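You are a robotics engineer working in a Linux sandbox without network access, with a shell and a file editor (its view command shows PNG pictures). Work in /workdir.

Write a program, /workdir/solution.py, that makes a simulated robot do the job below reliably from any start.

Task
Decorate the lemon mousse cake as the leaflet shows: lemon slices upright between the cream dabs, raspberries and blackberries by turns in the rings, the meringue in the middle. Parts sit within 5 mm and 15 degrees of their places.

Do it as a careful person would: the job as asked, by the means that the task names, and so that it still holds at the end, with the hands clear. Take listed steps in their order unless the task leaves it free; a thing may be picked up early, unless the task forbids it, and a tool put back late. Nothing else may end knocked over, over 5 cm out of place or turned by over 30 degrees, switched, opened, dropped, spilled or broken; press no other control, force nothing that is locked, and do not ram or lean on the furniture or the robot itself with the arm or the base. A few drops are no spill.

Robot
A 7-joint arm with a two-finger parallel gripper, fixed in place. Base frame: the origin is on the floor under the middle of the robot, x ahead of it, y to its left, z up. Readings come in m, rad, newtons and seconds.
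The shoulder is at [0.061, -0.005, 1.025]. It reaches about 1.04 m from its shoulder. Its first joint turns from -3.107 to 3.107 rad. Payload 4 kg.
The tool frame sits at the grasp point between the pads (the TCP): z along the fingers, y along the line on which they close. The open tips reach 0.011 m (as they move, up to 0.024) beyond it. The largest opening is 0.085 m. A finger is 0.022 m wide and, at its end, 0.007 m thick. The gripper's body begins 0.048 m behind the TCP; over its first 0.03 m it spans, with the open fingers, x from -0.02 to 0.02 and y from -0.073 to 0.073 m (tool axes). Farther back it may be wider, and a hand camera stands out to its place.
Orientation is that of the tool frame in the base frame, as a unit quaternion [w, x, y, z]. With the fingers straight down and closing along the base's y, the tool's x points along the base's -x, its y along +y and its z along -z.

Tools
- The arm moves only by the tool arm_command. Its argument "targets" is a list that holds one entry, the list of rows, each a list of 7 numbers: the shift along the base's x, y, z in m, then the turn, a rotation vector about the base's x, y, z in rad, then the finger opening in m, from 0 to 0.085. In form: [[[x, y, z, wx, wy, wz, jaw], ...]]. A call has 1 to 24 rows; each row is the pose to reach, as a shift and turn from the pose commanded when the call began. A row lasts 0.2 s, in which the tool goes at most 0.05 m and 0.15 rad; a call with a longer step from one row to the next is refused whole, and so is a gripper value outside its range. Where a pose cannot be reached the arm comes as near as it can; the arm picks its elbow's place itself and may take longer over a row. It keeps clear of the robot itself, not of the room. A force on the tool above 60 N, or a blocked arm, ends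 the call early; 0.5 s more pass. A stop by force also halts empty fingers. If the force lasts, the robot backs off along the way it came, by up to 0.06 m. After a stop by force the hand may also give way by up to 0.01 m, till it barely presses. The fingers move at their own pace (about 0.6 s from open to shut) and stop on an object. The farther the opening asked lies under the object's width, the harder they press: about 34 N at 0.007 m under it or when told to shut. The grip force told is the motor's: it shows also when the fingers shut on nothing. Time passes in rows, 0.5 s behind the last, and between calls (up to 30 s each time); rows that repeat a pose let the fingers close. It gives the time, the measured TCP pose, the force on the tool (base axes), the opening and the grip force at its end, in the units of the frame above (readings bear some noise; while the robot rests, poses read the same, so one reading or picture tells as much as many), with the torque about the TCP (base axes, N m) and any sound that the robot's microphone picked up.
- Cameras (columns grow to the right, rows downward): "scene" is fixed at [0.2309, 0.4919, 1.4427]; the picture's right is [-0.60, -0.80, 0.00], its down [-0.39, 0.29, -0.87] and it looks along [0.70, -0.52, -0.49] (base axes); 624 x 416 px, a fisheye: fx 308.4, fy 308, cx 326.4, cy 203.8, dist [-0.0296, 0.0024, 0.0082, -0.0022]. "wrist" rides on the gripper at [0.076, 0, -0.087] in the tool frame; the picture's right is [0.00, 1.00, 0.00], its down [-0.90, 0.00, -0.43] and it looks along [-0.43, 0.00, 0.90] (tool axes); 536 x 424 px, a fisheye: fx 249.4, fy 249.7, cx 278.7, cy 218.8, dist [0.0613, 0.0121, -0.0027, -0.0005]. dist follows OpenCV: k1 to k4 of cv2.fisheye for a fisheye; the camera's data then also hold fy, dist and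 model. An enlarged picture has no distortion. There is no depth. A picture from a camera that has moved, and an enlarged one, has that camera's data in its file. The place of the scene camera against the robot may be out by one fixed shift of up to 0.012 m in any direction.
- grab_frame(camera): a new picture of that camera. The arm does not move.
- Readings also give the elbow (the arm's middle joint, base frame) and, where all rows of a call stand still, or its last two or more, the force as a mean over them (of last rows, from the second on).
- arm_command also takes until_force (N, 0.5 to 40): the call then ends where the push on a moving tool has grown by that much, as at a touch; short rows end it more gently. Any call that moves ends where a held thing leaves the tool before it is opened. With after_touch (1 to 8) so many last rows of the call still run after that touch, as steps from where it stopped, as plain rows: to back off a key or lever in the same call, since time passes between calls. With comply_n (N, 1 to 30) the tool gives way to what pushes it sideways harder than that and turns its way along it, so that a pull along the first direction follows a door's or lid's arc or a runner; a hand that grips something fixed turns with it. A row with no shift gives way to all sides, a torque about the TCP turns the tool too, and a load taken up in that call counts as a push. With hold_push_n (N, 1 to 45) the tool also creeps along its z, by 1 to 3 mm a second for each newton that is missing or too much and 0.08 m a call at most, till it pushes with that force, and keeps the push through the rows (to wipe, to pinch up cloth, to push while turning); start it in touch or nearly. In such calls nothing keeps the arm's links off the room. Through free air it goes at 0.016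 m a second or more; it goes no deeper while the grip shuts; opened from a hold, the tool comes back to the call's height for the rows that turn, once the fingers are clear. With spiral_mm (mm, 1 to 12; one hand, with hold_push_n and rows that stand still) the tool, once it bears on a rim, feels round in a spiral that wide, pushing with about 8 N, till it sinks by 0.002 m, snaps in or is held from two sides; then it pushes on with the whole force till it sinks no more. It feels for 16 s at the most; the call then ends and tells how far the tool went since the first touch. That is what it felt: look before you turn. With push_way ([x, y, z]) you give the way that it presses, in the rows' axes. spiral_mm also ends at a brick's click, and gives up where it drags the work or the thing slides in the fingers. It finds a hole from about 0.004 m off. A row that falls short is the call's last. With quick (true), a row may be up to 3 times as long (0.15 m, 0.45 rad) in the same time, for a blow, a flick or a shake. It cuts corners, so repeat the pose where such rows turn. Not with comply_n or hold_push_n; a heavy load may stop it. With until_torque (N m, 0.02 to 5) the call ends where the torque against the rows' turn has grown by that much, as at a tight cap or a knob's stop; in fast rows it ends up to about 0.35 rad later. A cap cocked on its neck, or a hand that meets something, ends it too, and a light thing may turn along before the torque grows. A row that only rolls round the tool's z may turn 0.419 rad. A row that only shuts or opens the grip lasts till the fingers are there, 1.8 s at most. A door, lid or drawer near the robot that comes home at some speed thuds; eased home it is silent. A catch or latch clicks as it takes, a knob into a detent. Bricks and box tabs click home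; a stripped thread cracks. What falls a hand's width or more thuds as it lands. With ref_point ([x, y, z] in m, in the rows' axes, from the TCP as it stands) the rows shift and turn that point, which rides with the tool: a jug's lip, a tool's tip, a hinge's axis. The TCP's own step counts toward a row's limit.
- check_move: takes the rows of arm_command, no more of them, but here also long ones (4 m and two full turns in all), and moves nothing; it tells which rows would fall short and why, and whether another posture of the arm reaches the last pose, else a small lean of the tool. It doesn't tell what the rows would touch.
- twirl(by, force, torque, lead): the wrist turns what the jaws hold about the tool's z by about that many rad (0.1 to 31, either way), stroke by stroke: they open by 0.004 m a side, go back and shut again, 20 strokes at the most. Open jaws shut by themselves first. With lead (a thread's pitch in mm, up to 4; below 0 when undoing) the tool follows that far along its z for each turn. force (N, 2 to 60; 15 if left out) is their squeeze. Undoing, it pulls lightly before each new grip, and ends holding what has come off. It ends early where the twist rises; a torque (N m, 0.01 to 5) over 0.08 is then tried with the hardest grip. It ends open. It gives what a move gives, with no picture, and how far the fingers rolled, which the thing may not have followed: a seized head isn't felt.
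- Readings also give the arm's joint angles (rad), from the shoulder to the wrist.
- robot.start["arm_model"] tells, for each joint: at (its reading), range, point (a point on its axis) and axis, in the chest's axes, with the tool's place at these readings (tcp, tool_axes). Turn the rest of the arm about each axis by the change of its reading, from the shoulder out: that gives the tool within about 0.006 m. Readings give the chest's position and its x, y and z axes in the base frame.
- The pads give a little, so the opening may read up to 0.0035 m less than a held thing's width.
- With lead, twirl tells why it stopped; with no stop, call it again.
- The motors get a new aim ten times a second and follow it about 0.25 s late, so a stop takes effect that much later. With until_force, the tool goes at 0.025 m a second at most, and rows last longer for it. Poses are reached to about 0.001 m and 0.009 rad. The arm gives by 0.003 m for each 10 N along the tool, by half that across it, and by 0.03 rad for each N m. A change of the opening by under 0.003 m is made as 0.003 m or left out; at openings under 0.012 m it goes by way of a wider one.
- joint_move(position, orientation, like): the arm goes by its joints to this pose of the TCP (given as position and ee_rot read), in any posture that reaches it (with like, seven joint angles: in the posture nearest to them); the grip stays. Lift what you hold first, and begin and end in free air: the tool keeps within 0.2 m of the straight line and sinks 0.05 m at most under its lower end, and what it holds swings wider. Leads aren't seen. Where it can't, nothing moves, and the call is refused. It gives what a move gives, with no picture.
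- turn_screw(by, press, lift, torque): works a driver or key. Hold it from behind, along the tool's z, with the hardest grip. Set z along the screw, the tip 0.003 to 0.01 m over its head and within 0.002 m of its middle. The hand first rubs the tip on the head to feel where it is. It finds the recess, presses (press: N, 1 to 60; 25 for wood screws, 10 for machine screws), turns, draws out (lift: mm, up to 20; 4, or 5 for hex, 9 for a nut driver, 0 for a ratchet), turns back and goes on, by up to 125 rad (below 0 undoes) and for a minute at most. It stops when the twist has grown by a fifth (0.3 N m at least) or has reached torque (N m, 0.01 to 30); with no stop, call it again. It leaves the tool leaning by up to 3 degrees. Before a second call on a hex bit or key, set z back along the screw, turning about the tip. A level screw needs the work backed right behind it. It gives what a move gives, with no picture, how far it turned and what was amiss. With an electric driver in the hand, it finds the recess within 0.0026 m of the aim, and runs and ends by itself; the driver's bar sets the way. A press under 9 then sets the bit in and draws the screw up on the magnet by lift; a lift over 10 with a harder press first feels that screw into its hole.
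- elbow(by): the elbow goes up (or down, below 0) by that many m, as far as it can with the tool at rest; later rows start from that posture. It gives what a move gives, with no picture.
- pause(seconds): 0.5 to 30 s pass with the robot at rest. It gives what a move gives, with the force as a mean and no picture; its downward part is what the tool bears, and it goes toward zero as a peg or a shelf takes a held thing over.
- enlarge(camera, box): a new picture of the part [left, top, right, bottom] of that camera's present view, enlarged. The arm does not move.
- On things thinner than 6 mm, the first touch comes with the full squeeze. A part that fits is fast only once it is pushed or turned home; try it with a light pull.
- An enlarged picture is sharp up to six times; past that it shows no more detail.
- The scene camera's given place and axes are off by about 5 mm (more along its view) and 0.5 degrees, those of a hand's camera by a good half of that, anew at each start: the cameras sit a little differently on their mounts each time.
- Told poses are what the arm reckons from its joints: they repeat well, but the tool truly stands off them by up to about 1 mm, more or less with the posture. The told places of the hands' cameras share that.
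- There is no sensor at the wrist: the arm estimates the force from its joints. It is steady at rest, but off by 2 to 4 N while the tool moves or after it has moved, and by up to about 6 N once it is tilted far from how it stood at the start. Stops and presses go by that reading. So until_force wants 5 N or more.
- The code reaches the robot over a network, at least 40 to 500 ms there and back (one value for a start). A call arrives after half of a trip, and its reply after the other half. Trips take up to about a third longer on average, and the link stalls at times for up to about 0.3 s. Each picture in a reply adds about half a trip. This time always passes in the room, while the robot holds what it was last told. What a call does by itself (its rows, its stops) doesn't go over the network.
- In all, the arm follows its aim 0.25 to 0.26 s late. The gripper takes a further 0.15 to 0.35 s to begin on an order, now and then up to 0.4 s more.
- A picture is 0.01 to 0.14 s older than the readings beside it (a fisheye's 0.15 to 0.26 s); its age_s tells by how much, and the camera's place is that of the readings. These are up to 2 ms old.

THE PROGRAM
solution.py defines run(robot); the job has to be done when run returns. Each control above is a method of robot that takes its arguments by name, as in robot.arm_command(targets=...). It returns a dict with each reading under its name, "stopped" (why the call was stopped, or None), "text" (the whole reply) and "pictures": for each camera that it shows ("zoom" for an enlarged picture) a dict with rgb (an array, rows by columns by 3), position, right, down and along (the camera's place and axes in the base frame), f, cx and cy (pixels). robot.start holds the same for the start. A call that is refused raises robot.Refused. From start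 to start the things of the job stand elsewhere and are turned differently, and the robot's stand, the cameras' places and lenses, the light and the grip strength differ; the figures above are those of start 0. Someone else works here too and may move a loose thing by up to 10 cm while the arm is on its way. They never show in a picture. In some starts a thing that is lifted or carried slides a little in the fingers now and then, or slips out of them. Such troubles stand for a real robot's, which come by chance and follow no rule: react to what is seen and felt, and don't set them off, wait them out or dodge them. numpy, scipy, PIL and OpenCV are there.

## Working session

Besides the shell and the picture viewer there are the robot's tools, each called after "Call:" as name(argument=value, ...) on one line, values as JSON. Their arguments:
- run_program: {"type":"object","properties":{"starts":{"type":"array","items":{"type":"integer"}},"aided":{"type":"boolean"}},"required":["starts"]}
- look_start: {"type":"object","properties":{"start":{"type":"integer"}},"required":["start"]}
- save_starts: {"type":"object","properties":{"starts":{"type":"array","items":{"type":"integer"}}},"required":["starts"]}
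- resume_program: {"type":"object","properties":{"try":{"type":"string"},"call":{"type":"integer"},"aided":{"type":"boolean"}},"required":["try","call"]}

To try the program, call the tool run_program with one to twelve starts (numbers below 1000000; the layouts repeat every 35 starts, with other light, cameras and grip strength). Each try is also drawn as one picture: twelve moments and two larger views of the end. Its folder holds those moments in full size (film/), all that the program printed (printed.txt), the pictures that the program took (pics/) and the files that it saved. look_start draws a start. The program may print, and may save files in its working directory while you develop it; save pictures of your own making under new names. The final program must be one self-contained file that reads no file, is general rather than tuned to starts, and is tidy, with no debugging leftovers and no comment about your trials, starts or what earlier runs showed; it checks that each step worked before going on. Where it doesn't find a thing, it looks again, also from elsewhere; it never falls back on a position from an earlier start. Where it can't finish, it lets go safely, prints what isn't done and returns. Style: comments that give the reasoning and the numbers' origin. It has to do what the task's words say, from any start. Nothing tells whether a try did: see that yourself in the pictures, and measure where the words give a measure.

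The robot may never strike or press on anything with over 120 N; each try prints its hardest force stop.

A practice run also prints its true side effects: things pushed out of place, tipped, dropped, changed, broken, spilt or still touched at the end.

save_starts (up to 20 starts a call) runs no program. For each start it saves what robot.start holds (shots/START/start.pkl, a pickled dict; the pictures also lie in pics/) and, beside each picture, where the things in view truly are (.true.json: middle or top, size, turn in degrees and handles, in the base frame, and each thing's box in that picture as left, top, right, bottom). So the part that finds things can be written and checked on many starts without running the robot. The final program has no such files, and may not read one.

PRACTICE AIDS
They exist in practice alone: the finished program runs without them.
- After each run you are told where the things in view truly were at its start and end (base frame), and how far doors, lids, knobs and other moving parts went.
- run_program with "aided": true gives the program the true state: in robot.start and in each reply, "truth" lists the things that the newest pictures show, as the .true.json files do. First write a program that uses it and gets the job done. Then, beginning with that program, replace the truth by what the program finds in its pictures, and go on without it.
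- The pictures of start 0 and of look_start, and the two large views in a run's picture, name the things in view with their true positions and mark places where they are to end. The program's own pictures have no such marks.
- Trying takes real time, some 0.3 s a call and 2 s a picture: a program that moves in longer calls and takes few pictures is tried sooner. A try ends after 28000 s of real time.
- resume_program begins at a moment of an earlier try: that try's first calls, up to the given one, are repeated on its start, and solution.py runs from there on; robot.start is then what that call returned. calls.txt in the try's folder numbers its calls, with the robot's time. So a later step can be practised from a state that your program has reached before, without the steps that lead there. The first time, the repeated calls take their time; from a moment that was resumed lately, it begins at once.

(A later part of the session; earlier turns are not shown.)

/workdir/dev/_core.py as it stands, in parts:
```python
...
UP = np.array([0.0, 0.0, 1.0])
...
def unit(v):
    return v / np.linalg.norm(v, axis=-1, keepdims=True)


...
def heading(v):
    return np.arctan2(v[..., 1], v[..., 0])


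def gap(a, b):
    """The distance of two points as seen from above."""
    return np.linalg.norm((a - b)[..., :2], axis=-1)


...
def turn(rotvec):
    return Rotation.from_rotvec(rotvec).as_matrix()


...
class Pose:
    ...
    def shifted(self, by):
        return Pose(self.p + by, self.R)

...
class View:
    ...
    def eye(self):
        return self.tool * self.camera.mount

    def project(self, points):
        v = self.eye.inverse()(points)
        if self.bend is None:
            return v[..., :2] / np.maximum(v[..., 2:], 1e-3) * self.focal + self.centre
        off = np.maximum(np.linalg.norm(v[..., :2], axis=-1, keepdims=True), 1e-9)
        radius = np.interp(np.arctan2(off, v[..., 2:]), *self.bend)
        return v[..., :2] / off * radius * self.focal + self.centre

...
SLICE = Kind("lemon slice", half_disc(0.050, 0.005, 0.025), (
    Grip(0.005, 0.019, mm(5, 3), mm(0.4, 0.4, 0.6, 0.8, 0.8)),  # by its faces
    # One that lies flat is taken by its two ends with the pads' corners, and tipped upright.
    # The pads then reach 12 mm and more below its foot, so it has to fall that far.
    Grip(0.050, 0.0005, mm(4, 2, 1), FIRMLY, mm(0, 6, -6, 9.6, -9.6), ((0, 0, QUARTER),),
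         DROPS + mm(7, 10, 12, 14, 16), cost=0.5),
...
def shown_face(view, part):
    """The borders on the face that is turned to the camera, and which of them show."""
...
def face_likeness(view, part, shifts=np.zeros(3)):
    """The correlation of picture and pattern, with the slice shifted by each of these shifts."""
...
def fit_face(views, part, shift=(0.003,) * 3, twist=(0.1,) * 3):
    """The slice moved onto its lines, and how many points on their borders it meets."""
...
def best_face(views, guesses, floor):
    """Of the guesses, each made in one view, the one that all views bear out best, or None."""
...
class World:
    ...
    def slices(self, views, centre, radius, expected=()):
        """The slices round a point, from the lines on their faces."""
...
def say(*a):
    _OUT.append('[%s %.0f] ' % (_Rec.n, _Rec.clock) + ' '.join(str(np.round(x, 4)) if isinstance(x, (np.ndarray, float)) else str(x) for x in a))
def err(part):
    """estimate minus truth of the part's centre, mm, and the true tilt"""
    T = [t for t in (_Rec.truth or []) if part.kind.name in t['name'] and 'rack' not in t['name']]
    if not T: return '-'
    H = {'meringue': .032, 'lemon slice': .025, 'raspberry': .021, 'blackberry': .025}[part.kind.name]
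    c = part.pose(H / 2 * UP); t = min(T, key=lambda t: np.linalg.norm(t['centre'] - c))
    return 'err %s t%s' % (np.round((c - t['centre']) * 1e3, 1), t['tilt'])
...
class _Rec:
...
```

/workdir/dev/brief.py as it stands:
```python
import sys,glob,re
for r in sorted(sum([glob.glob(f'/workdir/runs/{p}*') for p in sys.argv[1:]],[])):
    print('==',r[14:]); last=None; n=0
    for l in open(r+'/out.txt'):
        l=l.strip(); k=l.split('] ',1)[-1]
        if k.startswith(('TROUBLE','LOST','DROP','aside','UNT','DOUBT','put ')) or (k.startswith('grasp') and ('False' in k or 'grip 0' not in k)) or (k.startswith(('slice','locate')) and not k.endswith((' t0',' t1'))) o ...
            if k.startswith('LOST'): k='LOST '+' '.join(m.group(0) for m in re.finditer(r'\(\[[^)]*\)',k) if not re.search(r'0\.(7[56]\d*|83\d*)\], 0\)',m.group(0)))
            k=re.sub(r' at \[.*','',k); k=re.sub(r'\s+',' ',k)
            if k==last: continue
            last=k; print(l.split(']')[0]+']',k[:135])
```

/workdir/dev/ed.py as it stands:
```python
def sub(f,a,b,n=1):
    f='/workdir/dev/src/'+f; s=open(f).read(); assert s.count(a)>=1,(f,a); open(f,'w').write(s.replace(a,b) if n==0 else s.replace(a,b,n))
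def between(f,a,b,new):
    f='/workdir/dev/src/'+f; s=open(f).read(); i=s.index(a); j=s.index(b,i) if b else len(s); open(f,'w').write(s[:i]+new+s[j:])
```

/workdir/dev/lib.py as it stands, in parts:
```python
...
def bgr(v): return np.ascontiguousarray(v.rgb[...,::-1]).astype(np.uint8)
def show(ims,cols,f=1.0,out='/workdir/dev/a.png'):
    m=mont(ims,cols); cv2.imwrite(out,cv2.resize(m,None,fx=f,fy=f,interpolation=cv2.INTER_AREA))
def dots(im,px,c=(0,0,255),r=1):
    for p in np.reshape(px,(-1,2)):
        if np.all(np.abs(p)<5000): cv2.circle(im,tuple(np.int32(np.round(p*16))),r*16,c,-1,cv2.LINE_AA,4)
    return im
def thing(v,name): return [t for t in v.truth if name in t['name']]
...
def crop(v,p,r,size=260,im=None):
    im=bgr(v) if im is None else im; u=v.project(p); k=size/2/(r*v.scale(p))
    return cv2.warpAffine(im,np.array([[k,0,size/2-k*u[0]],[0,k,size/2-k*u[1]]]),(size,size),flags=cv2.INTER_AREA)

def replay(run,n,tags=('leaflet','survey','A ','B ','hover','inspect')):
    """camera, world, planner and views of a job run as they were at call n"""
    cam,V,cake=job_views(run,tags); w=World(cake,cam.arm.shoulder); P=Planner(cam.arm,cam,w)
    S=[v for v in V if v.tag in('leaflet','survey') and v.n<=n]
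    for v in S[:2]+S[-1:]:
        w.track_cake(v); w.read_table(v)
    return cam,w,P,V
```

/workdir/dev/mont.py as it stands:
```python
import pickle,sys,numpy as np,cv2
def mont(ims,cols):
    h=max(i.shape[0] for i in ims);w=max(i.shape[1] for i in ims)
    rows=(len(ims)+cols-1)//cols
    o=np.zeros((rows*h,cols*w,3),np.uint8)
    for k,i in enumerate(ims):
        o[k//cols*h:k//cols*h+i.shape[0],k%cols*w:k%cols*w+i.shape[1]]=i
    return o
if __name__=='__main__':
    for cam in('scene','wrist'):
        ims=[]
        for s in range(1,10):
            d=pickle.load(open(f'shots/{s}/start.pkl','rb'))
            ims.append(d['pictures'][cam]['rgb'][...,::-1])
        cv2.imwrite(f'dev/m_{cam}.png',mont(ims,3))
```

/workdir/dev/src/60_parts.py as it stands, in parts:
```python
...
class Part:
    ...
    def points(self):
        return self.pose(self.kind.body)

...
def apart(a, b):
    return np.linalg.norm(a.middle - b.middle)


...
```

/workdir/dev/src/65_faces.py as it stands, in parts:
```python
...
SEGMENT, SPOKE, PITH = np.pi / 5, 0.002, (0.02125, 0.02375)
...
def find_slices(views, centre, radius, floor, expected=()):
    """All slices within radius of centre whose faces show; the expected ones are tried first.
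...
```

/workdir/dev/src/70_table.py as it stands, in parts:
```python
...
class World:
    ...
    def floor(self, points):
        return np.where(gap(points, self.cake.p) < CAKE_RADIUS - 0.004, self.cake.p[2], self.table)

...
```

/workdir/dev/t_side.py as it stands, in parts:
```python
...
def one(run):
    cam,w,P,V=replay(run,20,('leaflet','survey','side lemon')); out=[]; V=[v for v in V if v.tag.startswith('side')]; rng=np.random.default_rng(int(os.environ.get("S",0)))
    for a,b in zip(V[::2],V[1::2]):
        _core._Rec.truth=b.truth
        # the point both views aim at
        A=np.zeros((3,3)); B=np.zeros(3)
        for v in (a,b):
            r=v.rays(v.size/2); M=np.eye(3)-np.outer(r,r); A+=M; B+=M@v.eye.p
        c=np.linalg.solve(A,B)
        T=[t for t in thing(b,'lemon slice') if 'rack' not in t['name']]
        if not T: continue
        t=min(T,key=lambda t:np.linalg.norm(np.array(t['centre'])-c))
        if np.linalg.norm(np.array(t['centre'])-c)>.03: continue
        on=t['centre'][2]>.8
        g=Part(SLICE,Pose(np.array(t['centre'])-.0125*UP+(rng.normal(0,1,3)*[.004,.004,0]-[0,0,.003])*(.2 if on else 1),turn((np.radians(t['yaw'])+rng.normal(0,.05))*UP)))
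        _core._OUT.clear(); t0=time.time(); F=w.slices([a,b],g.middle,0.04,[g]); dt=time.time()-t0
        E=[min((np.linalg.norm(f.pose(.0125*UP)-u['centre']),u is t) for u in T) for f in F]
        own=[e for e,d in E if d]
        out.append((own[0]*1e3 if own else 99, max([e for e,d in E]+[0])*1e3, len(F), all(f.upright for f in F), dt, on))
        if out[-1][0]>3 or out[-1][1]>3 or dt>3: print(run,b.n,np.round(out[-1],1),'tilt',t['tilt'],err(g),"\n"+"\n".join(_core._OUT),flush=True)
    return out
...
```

```bash
cd /workdir/dev && python brief.py 021_start2 021_start4 021_start10 | cut -c1-150
```

```text
== 021_start10
[29 49] put 5 heading 26.1314
[31 53] DROP 6 9
[41 62] TROUBLE the lemon slice is no longer in the fingers
[50 71] LOST ([0.338, 0.554, 0.75], 132)
[61 91] TROUBLE the lemon slice cannot be got at
[75 117] put 5 heading 26.1814
[77 121] DROP 6 11
[87 131] TROUBLE the lemon slice is no longer in the fingers
[96 139] LOST ([0.338, 0.554, 0.75], 132)
[115 170] put 5 heading 26.0836
[117 173] DROP 7 12
[127 183] TROUBLE the lemon slice is no longer in the fingers
[136 191] LOST ([0.338, 0.554, 0.751], 134) ([0.313, 0.558, 0.744], 80) ([0.312, 0.578, 0.748], 68)
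[149 215] TROUBLE the lemon slice has been moved
[163 241] put 5 heading 26.3108
[189 278] slice [0.3019 0.5831 0.7438] tilt 68 False err [0.4 0.2 0.6] t68
[189 278] slice [0.3413 0.5454 0.7592] tilt 133 False err [ 0.5 0.1 -0.4] t134
[189 278] slice [0.303 0.5653 0.7427] tilt 81 False err [-5.4 -4.1 0.6] t80
[189 278] TROUBLE the lemon slice cannot be got at
[197 299] TROUBLE the lemon slice has been moved
[203 311] TROUBLE the lemon slice cannot be got at
[217 337] put 4 heading -28.3416
[243 374] TROUBLE the lemon slice is not where it seemed
[249 385] slice [0.302 0.5833 0.7443] tilt 67 False err [0.4 0.4 1.2] t68
[249 385] slice [0.3031 0.5656 0.7434] tilt 82 False err [-5.4 -3.9 1.2] t80
[257 397] put 6 heading 82.6432
[283 439] slice [0.3015 0.5832 0.743 ] tilt 67 False err [-0. 0.3 -0.3] t68
[283 439] slice [0.3025 0.5653 0.7415] tilt 81 False err [-5.9 -4.1 -0.4] t80
[283 439] TROUBLE the lemon slice cannot be got at
[289 453] slice [0.3016 0.5831 0.7443] tilt 68 False err [0.1 0.3 1. ] t68
[289 453] slice [0.341 0.5455 0.7595] tilt 133 False err [ 0.2 0.1 -0.1] t134
[289 453] slice [0.3027 0.5655 0.7436] tilt 83 False err [-5.8 -4.1 1.1] t80
[289 453] TROUBLE the lemon slice cannot be got at
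[295 469] slice [0.302 0.5828 0.7433] tilt 67 False err [ 0.4 -0.1 0.2] t68
[295 469] slice [0.3415 0.5453 0.7591] tilt 134 False err [ 0.8 -0.2 -0.6] t134
[295 469] slice [0.3032 0.5652 0.7428] tilt 81 False err [-5.3 -4.3 0.8] t80
[295 469] grasp False grip 1 cost 7.4245 anew 0.1964 held [-0.4891 0. 22.5602] lean 37.1902
[337 522] TROUBLE the fingers found nothing
[346 530] LOST ([0.338, 0.554, 0.751], 134) ([0.313, 0.558, 0.744], 80) ([0.312, 0.578, 0.748], 68)
[358 551] TROUBLE the lemon slice is not where it seemed
== 021_start2
[25 50] put 5 heading 4.2879
[27 54] DROP 8 11
[37 66] TROUBLE the lemon slice is no longer in the fingers
[46 76] LOST ([0.509, 0.363, 0.824], 97)
[53 88] slice [0.5166 0.3529 0.8241] tilt 97 False err [ 0. -0.3 -1.3] t97
[57 99] slice [0.517 0.3529 0.825 ] tilt 97 False err [ 0.3 -0.4 -0.6] t97
[57 99] grasp False grip 1 cost 3.6994 anew 0.0488 held [-9.2654 0. 23.0358] lean 55.6331
[95 157] aside [0.3843 0.3288 0.7544] tilt 0.0
[124 212] put 5 heading 4.5949
[158 265] put 4 heading -50.1834
[160 270] DROP 9 13
[170 281] TROUBLE the lemon slice is no longer in the fingers
[179 291] LOST 
[197 327] put 6 heading 59.5422
[231 387] put 4 heading -50.2222
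[233 391] DROP 7 15
[243 403] TROUBLE the lemon slice is no longer in the fingers
[252 413] LOST ([0.467, 0.375, 0.75], 43)
[272 453] put 4 heading -49.913
== 021_start4
[25 44] put 5 heading 27.934
[27 47] DROP 5 10
[37 57] TROUBLE the lemon slice is no longer in the fingers
[46 65] LOST 
[65 99] put 5 heading 27.4785
[67 102] DROP 1 11
[77 112] TROUBLE the lemon slice is no longer in the fingers
[86 121] LOST 
[105 151] put 5 heading 27.6245
[107 154] DROP 6 11
[117 164] TROUBLE the lemon slice is no longer in the fingers
[126 172] LOST 
[145 204] put 5 heading 27.6714
[173 246] TROUBLE the lemon slice has been moved
[187 270] put 4 heading -26.6211
[215 312] TROUBLE the lemon slice has been moved
[224 329] TROUBLE a move ended early: stopped in row 4: the force on the tool changed by as much as was asked; the commanded pose now lies on the
[239 354] put 6 heading -95.596
[273 407] put 3 heading -83.2464
[299 448] grasp True grip 1 cost 1.6724 anew 0.0327 held [-6. 0. 23.1642] lean 0.0
[342 501] TROUBLE the fingers found nothing
[351 510] LOST 
[359 524] DOUBT lemon slice 3 err [-0.1 0.4 1.2] t0
[372 550] TROUBLE a move ended early: stopped in row 4: the force on the tool changed by as much as was asked; the commanded pose now lies on the
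[379 563] TROUBLE the lemon slice is not where it seemed
[408 623] grasp True grip 1 cost 2.025 anew 0.1502 held [-6. 0. 23.1642] lean 0.0
[451 676] TROUBLE the fingers found nothing
[460 685] LOST 
[472 707] TROUBLE the lemon slice is not where it seemed
```

```bash
cd /workdir/dev && awk -F'[][ ]' '$2>=160 && $2<=345' ../runs/021_start4/out.txt | grep -v "face \|pushes\|over\|---" | cut -c1-170 | head -70
```

```text
[165 232] slice [0.5199 0.4523 0.8187] tilt 0 True err [-0.1  0.3  1.2] t0
[167 234] survey [0.4956 0.389  0.8187] [1, 4, 3, 3] strays 0 placed 1 board True rack True leaflet True
[167 234] choose 0.3075 [0.261  0.5563 0.7559]
[171 243] slice [0.2643 0.5559 0.7544] tilt 3 False err [-2.2  3.4  6.9] t0
[171 243] slice [0.2397 0.5688 0.7487] tilt 1 True err [-0.3 -0.2  1.2] t0
[171 243] grasp True grip 0 cost 0.1009 anew 0.0263 held [ 0.      0.     38.4109] lean 3.3062
[175 250] survey [0.4952 0.3893 0.8187] [1, 4, 3, 3] strays 0 placed 1 board True rack True leaflet True
[175 250] choose 0.314 [0.2336 0.5743 0.7559]
[179 258] slice [0.2136 0.5853 0.7487] tilt 1 True err [-0.4  0.3  1.2] t0
[179 258] slice [0.2397 0.5686 0.7487] tilt 1 True err [-0.3 -0.4  1.2] t0
[179 258] slice [0.2659 0.552  0.7487] tilt 1 True err [-0.1  0.   1.2] t0
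[179 258] grasp True grip 0 cost 0.0396 anew 0.0263 held [ 0.      0.     38.4109] lean 0.0
[181 262] refit err [-0.3 -0.4  1.2] t0
[186 269] close 0.0046 0.0049 [2.6, 2.6, 2.8, 2.6]
[186 269] closed err [-0.1  0.5  0.3] t1
[187 270] lifted err [-0.   0.3  0.8] t1
[187 270] put 4 heading -26.6211
[207 299] slice [0.562  0.3995 0.8187] tilt 0 True err [-1.   0.5  1.2] t0
[209 302] survey [0.4951 0.3897 0.8187] [1, 3, 3, 3] strays 0 placed 2 board True rack True leaflet True
[209 302] choose 0.3083 [0.2058 0.5921 0.7559]
[213 309] slice [0.2118 0.5889 0.7543] tilt 3 False err [-2.8  3.6  6.8] t0
[213 309] grasp True grip 0 cost 0.1162 anew 0.0698 held [ 0.      0.     38.4109] lean 3.1819
[217 316] survey [0.4955 0.3894 0.8187] [1, 4, 3, 3] strays 0 placed 2 board True rack True leaflet True
[217 316] choose 0.333 [0.3881 0.4967 0.7559]
[221 323] slice [0.3888 0.4971 0.7407] tilt 1 True err [-0.2  0.1  0.2] t0
[221 323] slice [0.4011 0.4873 0.7407] tilt 1 True err [0.1 0.3 1.2] t0
[221 323] grasp True grip 0 cost 0.3813 anew 0.0698 held [ 5.8713  0.     37.481 ] lean 18.0
[223 327] refit err [-0.2  0.1  0.2] t0
[227 334] survey [0.4956 0.3891 0.8187] [1, 3, 3, 3] strays 0 placed 2 board True rack True leaflet True
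[227 334] choose 1.3049 [0.2612 0.5566 0.7559]
[231 342] slice [0.2659 0.5521 0.7487] tilt 0 True err [-0.1  0.1  1.2] t0
[231 342] grasp True grip 0 cost 0.2585 anew 0.1817 held [ 0.      0.     38.4109] lean 0.0
[233 345] refit err [-0.1  0.1  1.2] t0
[238 352] close 0.0046 0.0049 [3.1, 2.7, 2.1, 2.7]
[238 352] closed err [-0.2  0.2  1.3] t0
[239 354] lifted err [-0.1  0.7  1.1] t0
[239 354] put 6 heading -95.596
[259 382] slice [0.4538 0.4412 0.8187] tilt 0 True err [-0.2  0.2  1.2] t0
[259 382] slice [0.5197 0.4524 0.8187] tilt 0 True err [-0.3  0.4  1.2] t0
[261 386] survey [0.4957 0.3895 0.8187] [1, 2, 3, 3] strays 0 placed 3 board True rack True leaflet True
[261 386] choose 1.3144 [0.2068 0.5929 0.7559]
[265 395] slice [0.2134 0.5851 0.7487] tilt 1 True err [-0.6  0.1  1.2] t0
[265 395] grasp True grip 0 cost 0.0906 anew 0.0758 held [ 0.      0.     38.4109] lean 0.0
[267 399] refit err [-0.6  0.1  1.2] t0
[272 406] close 0.0046 0.0049 [2.9, 2.4, 2.5, 3.1]
[272 406] closed err [-0.5  0.2  1.4] t0
[273 407] lifted err [-0.3  0.8  0.5] t0
[273 407] put 3 heading -83.2464
[293 437] slice [0.5377 0.3367 0.8187] tilt 0 True err [-0.3  0.7  1.2] t0
[295 440] survey [0.4954 0.389  0.8187] [1, 1, 3, 3] strays 0 placed 4 board True rack True leaflet True
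[295 440] choose 1.3406 [0.3937 0.4915 0.7559]
[299 448] slice [0.3886 0.497  0.7407] tilt 0 True err [-0.4  0.   0.2] t0
[299 448] slice [0.4013 0.4871 0.7407] tilt 0 True err [0.3 0.1 1.2] t0
[299 448] grasp True grip 1 cost 1.6724 anew 0.0327 held [-6.      0.     23.1642] lean 0.0
[301 454] refit err [-0.4  0.   0.2] t0
[307 462] close 0.0496 0.0504 [0.1, 0.1, 0.0, 0.0]
[312 468] close 0.0494 0.0491 [0.0, 0.0, 0.0, 0.0]
[317 473] close 0.0493 0.0491 [0.0, 0.1, 0.1, 0.0]
[322 479] close 0.0492 0.0491 [0.1, 0.0, 0.1, 0.0]
[327 485] close 0.0491 0.0491 [0.0, 0.2, 0.0, 0.0]
[332 490] close 0.049 0.0491 [0.1, 0.0, 0.0, 0.1]
[337 496] close 0.0488 0.0491 [0.0, 0.2, 0.0, 0.1]
[342 501] close 0.0486 0.0491 [0.1, 0.1, 0.0, 0.1]
```

View /workdir/runs/021_start4/film.png

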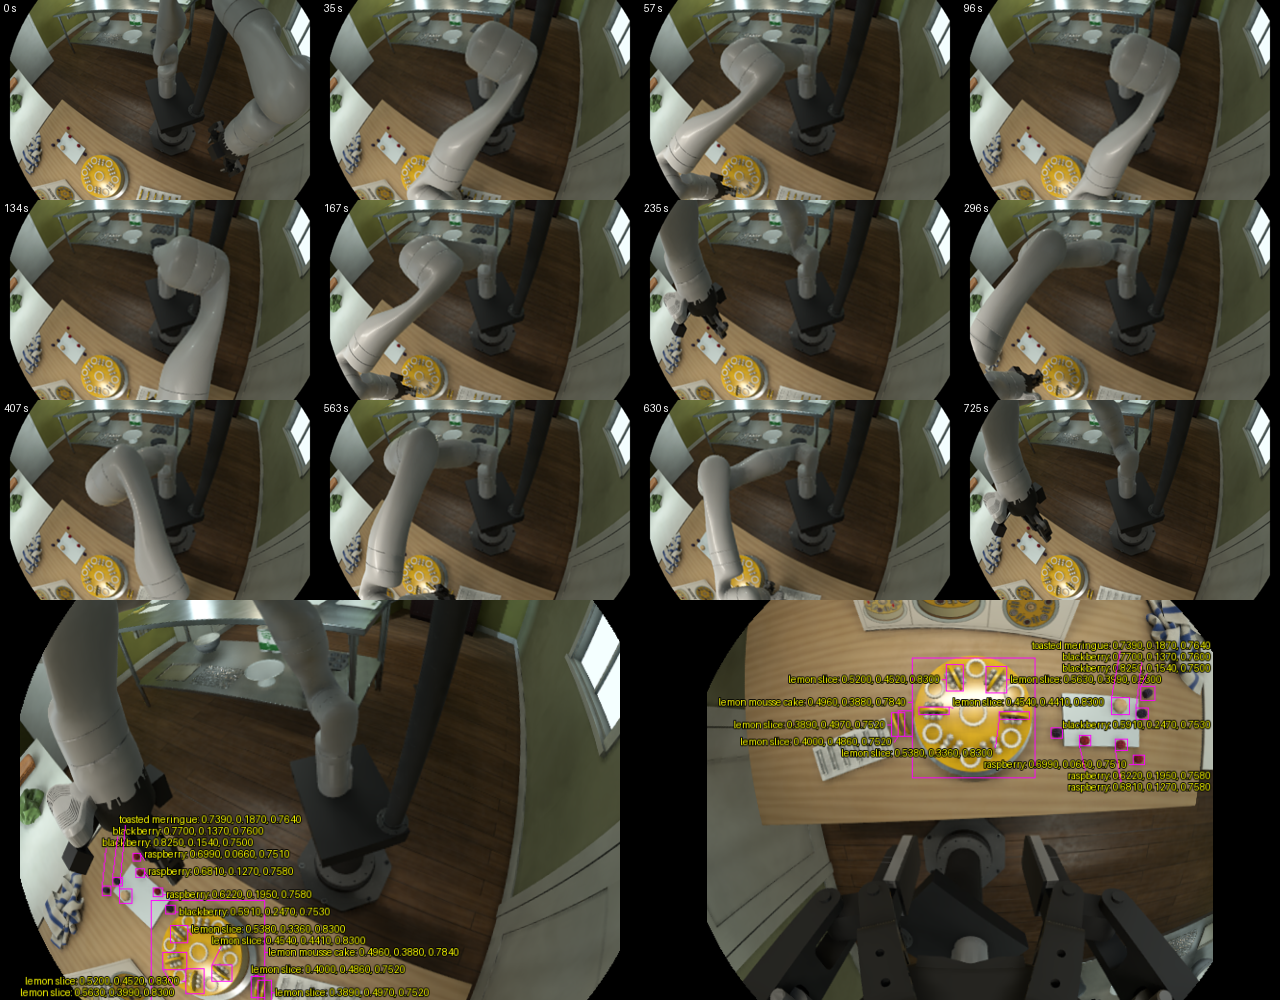

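```bash
cd /workdir/dev && grep "^\[171 \|^\[213 " ../runs/021_start4/out.txt | cut -c1-150; cat > t_side2.py <<'EOF'
from lib import *
import _core
ims=[]
for run,n in (('021_start4',171),('021_start4',213),('021_start10',61)):
    cam,w,P,V=replay(run,n,('leaflet','survey','side lemon'))
    a,b=[v for v in V if v.tag.startswith('side') and v.n<=n][-2:]; _core._Rec.truth=b.truth
    for v in (a,b): ims.append(cv2.resize(bgr(v),(400,400),interpolation=cv2.INTER_AREA))
show(ims,2)
EOF
timeout 100 python t_side2.py; grep "^\[61 " ../runs/021_start10/out.txt | cut -c1-150
```

```text
[171 243]    face [0.2643 0.5559 0.7544] 3 [0.9275 0.1449] err [-2.2  3.4  6.9] t0
[171 243]    face [0.2396 0.5689 0.7484] 1 [0.9245 0.9707] err [-0.4 -0.2  0.9] t0
[171 243] slice [0.2643 0.5559 0.7544] tilt 3 False err [-2.2  3.4  6.9] t0
[171 243] slice [0.2397 0.5688 0.7487] tilt 1 True err [-0.3 -0.2  1.2] t0
[171 243] grasp True grip 0 cost 0.1009 anew 0.0263 held [ 0.      0.     38.4109] lean 3.3062
[213 309]    face [0.2118 0.5889 0.7543] 3 [0.9432 0.1963] err [-2.8  3.6  6.8] t0
[213 309] slice [0.2118 0.5889 0.7543] tilt 3 False err [-2.8  3.6  6.8] t0
[213 309] grasp True grip 0 cost 0.1162 anew 0.0698 held [ 0.      0.     38.4109] lean 3.1819
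[61 91]    face [0.227  0.5748 0.7438] 1 [0.0464 0.9653] err [-2.1  1.1 -3.7] t0
[61 91]    face [0.2079 0.5966 0.7486] 0 [0.9074 0.9519] err [-0.2  0.5  1.1] t0
[61 91] slice [0.2255 0.5754 0.7413] tilt 1 True err [-3.5  1.4 -6.2] t0
[61 91] slice [0.2081 0.5964 0.7493] tilt 0 True err [0.1 0.4 1.8] t0
[61 91] TROUBLE the lemon slice cannot be got at at [0.2635 0.5547 0.9018] side lemon slice
[61 91] --- 2
```

View /workdir/dev/a.png

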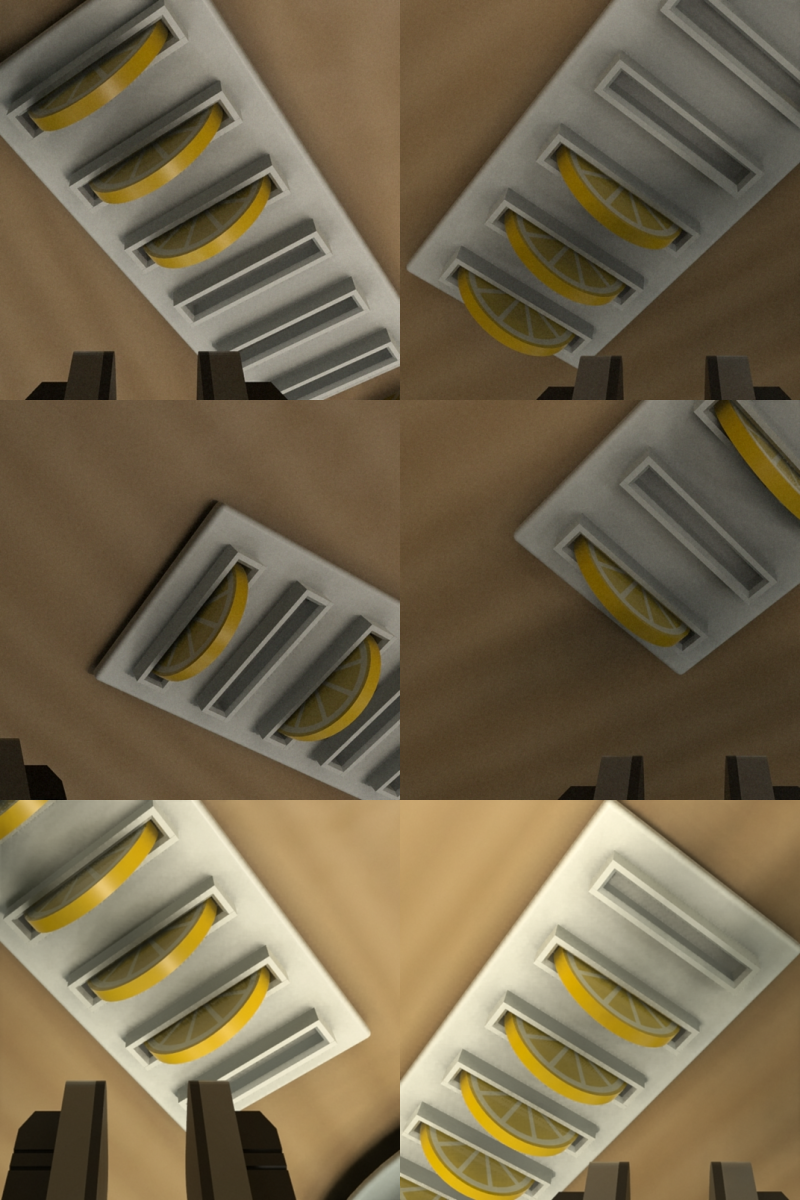

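```bash
cd /workdir/dev && cat > t_side2.py <<'EOF'
from lib import *
import _core
for run,n,p,yaw in (('021_start4',171,[0.261,0.5563],-122),('021_start4',213,[0.2058,0.5921],-122),('021_start10',61,[0.2255,0.5754],-135)):
    cam,w,P,V=replay(run,n,('leaflet','survey','side lemon'))
    a,b=[v for v in V if v.tag.startswith('side') and v.n<=n][-2:]; _core._Rec.truth=b.truth
    g=min((q for q in w.loose if q.kind is SLICE),key=lambda q:gap(q.middle,np.r_[p,0]))
    print('guess',err(g),np.degrees(heading(g.pose.R[:,0])).round())
    part=best_face([a,b],[(a,g),(b,g)],w.floor); print('round1',err(part),[round(float(face_likeness(v,part)),2) for v in (a,b)])
    part=best_face([a,b],[(a,part),(b,part)],w.floor); print('round2',err(part),[round(float(face_likeness(v,part)),2) for v in (a,b)])
    view=max((a,b),key=lambda v:face_likeness(v,part))
    first,met=fit_face([view],part); sight=unit(first.pose.p-view.eye.p)
    print((np.array([face_likeness(v,first,np.outer(np.arange(-18,19)*.0008,sight)) for v in (a,b)])*10).round().astype(int))
EOF
timeout 100 python t_side2.py
```

```text
guess err [-4.2  2.9 -2.8] t0 -121.0
round1 err [-0.8  1.6  3.5] t0 [0.93, 0.1]
round2 err [-0.  -0.   0.8] t0 [0.94, 0.97]
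[[-1  0  0  1  1  2  3  2 -4 -4 -3 -1 -1 -2 -1  5  9  9  1 -1  0  2  1  1  0  0  0  0  0  1  2  2  0  0  0  0  0]
 [ 8  8  8  9  9  9  9  9  9  9 10 10 10 10 10 10 10 10 10 10 10 10 10 10 10 10 10 10 10 10 10 10 10 10 10  9  9]]
guess err [-7.3  5.4 -2.8] t0 -117.0
round1 err [-5.1 -0.3 -7.4] t0 [0.01, 0.96]
round2 err [-0.3  0.3  0.9] t0 [0.95, 0.97]
[[ 0  0  0 -1  0  1  2  2 -2 -4 -3  0  1 -1 -2  2  9 10  4 -1  1  2  2  1  0  0  0  0  0  0  0  2  2  0  0  0  0]
 [ 8  8  8  9  9  9  9  9  9  9  9 10 10 10 10 10 10 10 10 10 10 10 10 10 10 10 10 10 10 10 10 10 10 10  9  9  9]]
guess err [-2.5  5.7 -2.2] t0 -135.0
round1 err [ 4.6 11.6  0.6] t0 [-0.04, 0.36]
round2 err [ 9.9 12.1  6.1] t0 [0.23, 0.42]
[[ 0  0  0  0  0  1  1  0  0  0  0  0  0  0  1  1  1  2  1  1  3  2 -1 -2 -3 -3 -3 -2  0  2  2  1  0  1  2  0 -1]
 [ 4  4  4  4  4  4  4  4  4  4  4  4  4  4  4  4  4  4  4  4  4  4  4  4  4  4  4  3  3  3  3  3  3  2  2  2  2]]
```

```bash
cd /workdir/dev && cat > /tmp/e.py <<'EOF'
from ed import *
between('65_faces.py','def best_face(','def find_slices(','''def triangulate(views, view, part):
    """One view hardly tells the distance: slides the slice along it till the others agree."""
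    part = fit_face([view], part)[0]
    depths = np.arange(-30, 31) * 0.0005
    shifts = np.outer(depths, unit(part.pose.p - view.eye.p))
    likeness = np.array([face_likeness(other, part, shifts) for other in views])
    best = np.argmax(np.sum(likeness * (likeness > 0.6), 0) - 10 * np.abs(depths))
    return fit_face(views, Part(SLICE, part.pose.shifted(shifts[best])))


def best_face(views, guesses, floor):
    """Of the guesses, each made in one view, the one that the views bear out best, or None."""
    fits = []
    for view, guess in guesses:
        first = fit_face([view], guess)[0].pose
        # The pattern repeats from segment to segment, so the guess may be one of them off.
        fits += [triangulate(views, view, Part(SLICE, Pose(first.p, first.R @ turn([0, by, 0]))))
                 for by in (0, SEGMENT, -SEGMENT)]
    part = max(fits, key=lambda fit: fit[1])[0]
    likeness = [face_likeness(view, part) for view in views]
    if max(likeness) < 0.7:  # a true face gives 0.8 to 0.98, a false one up to 0.55
        return None
    part = triangulate(views, views[np.argmax(likeness)], part)[0]
    say('   face', part.pose.p, round(np.degrees(part.tilt)), np.array([face_likeness(view, part) for view in views]), err(part))  #DBG
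    return part if np.min(part.points[:, 2] - floor(part.points)) > -0.005 else None


''')
between('65_faces.py','        for _ in range(2):  # the first round','        found.append(part)','''        part = best_face(views, guesses, floor)
        if part is None or any(apart(part, other) < 0.0045 for other in found):
            return False
''')
EOF
cp src/65_faces.py /tmp/65_old.py; PYTHONPATH=. python /tmp/e.py && sed -i 's/,"\\n"+"\\n".join(_core._OUT),flush/,flush/' t_side.py && timeout 280 python t_side.py 019 020 021; S=1 timeout 280 python t_side.py 019 020 021
```

```text
019_start8 225 [99.   0.   0.   1.   2.2  1. ] tilt 0 err [-0.   0.5 -0.6] t0
020_start5 318 [8.9 8.9 2.  0.  0.9 1. ] tilt 98 err [-1.   1.2 -0.6] t98
021_start10 189 [0.5 6.8 3.  0.  0.9 0. ] tilt 68 err [-1.8  0.9 -3. ] t68
021_start10 289 [0.8 7.1 3.  0.  0.8 0. ] tilt 68 err [-0.   2.6 -3. ] t68
021_start10 295 [1.5 7.  3.  0.  0.9 0. ] tilt 134 err [ 1.7  2.8 -3. ] t134
139 own [2.1 2.1 2.1 2.1 2.3 2.3] 1.2 any [2.1 2.3 2.3 6.8 7.  7.1] n 1.9 upright 0.86 t 0.45
57 own [ 2.   2.   2.   2.1  8.9 99. ] 1.3 any [1.9 2.  2.  2.  2.1 8.9] n 1.0 upright 0.91 t 0.3
019_start8 225 [99.   0.   0.   1.   2.3  1. ] tilt 0 err [ 0.6 -0.4 -0.6] t0
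021_start10 189 [0.5 6.8 3.  0.  0.6 0. ] tilt 68 err [ 0.9  0.9 -3. ] t68
021_start10 289 [0.8 7.1 3.  0.  0.6 0. ] tilt 68 err [ 2.9 -2.  -3. ] t68
021_start10 295 [1.5 7.  3.  0.  0.9 0. ] tilt 134 err [ 3.7 -0.1 -3. ] t134
139 own [2.1 2.1 2.1 2.1 2.3 2.3] 1.2 any [2.1 2.3 2.3 6.8 7.  7.1] n 1.9 upright 0.86 t 0.43
57 own [ 1.9  2.   2.   2.   2.1 99. ] 1.2 any [1.8 1.9 2.  2.  2.  2.1] n 1.0 upright 0.91 t 0.3
```

```bash
cd /workdir/dev && cat > t_side2.py <<'EOF'
from lib import *
import _core
ims=[]
for run,n in (('019_start8',225),('020_start5',318),('021_start10',189)):
    cam,w,P,V=replay(run,n,('leaflet','survey','side lemon'))
    a,b=[v for v in V if v.tag.startswith('side') and v.n<=n][-2:]; _core._Rec.truth=b.truth
    T=[t for t in thing(b,'lemon slice') if 'rack' not in t['name']]
    t=min(T,key=lambda t:np.linalg.norm(b.project(np.array(t['centre']))-b.size/2))
    g=Part(SLICE,Pose(np.array(t['centre'])-.0125*UP,turn(np.radians(t['yaw'])*UP)))
    _core._OUT.clear(); F=w.slices([a,b],g.middle,0.045,[g]); print(run,t['centre'],w.cake.p); print('\n'.join(_core._OUT))
    for v in (a,b):
        im=bgr(v)
        for f in F: dots(im,v.project(shown_face(v,f)[0]))
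        ims.append(crop(v,g.middle,.06,400,im))
show(ims,2)
EOF
timeout 100 python t_side2.py
```

```text
019_start8 [0.526, 0.439, 0.83] [0.581  0.3995 0.8184]
[0 0]    face [0.5267 0.4384 0.8171] 35 [0.9268 0.8585] err [-5.3  3.5 -2.7] t0
[0 0]    face [0.5267 0.4384 0.8171] 35 [0.9267 0.8586] err [-5.3  3.5 -2.7] t0
[0 0]    face [0.5267 0.4384 0.8171] 35 [0.9268 0.8586] err [-5.3  3.5 -2.7] t0
[0 0]    face [0.5267 0.4384 0.8171] 35 [0.9268 0.8585] err [-5.3  3.5 -2.7] t0
[0 0]    face [0.5267 0.4384 0.8171] 35 [0.9267 0.8585] err [-5.3  3.5 -2.7] t0
[0 0]    face [0.5267 0.4384 0.8171] 35 [0.9268 0.8584] err [-5.3  3.5 -2.7] t0
[0 0]    face [0.5267 0.4384 0.8171] 35 [0.9269 0.8584] err [-5.3  3.5 -2.7] t0
[0 0]    face [0.5267 0.4384 0.8171] 35 [0.9268 0.8584] err [-5.3  3.5 -2.7] t0
[0 0]    face [0.5267 0.4384 0.8171] 35 [0.9268 0.8584] err [-5.3  3.5 -2.7] t0
[0 0]    face [0.5267 0.4384 0.8171] 35 [0.9267 0.8585] err [-5.3  3.5 -2.7] t0
020_start5 [0.535, 0.309, 0.828] [0.543  0.2381 0.8183]
[0 0]    face [0.5414 0.2993 0.8296] 98 [0.9894 0.9894] err [-0.3  0.8 -0.2] t98
[0 0] slice [0.5414 0.2993 0.8296] tilt 98 False err [-0.3  0.8 -0.2] t98
021_start10 [0.312, 0.578, 0.748] [0.413  0.4583 0.8193]
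[0 0]    face [0.3019 0.5831 0.7435] 67 [0.9868 0.9915] err [0.3 0.2 0.3] t68
[0 0]    face [0.3412 0.5453 0.7588] 133 [0.968  0.8865] err [ 0.4  0.  -0.7] t134
[0 0]    face [0.3029 0.5654 0.7422] 80 [0.9521 0.8587] err [-5.5 -4.1  0.3] t80
[0 0] slice [0.3019 0.5831 0.7435] tilt 67 False err [0.3 0.2 0.3] t68
[0 0] slice [0.3412 0.5453 0.7588] tilt 133 False err [ 0.4  0.  -0.7] t134
[0 0] slice [0.3029 0.5654 0.7422] tilt 80 False err [-5.5 -4.1  0.3] t80
```

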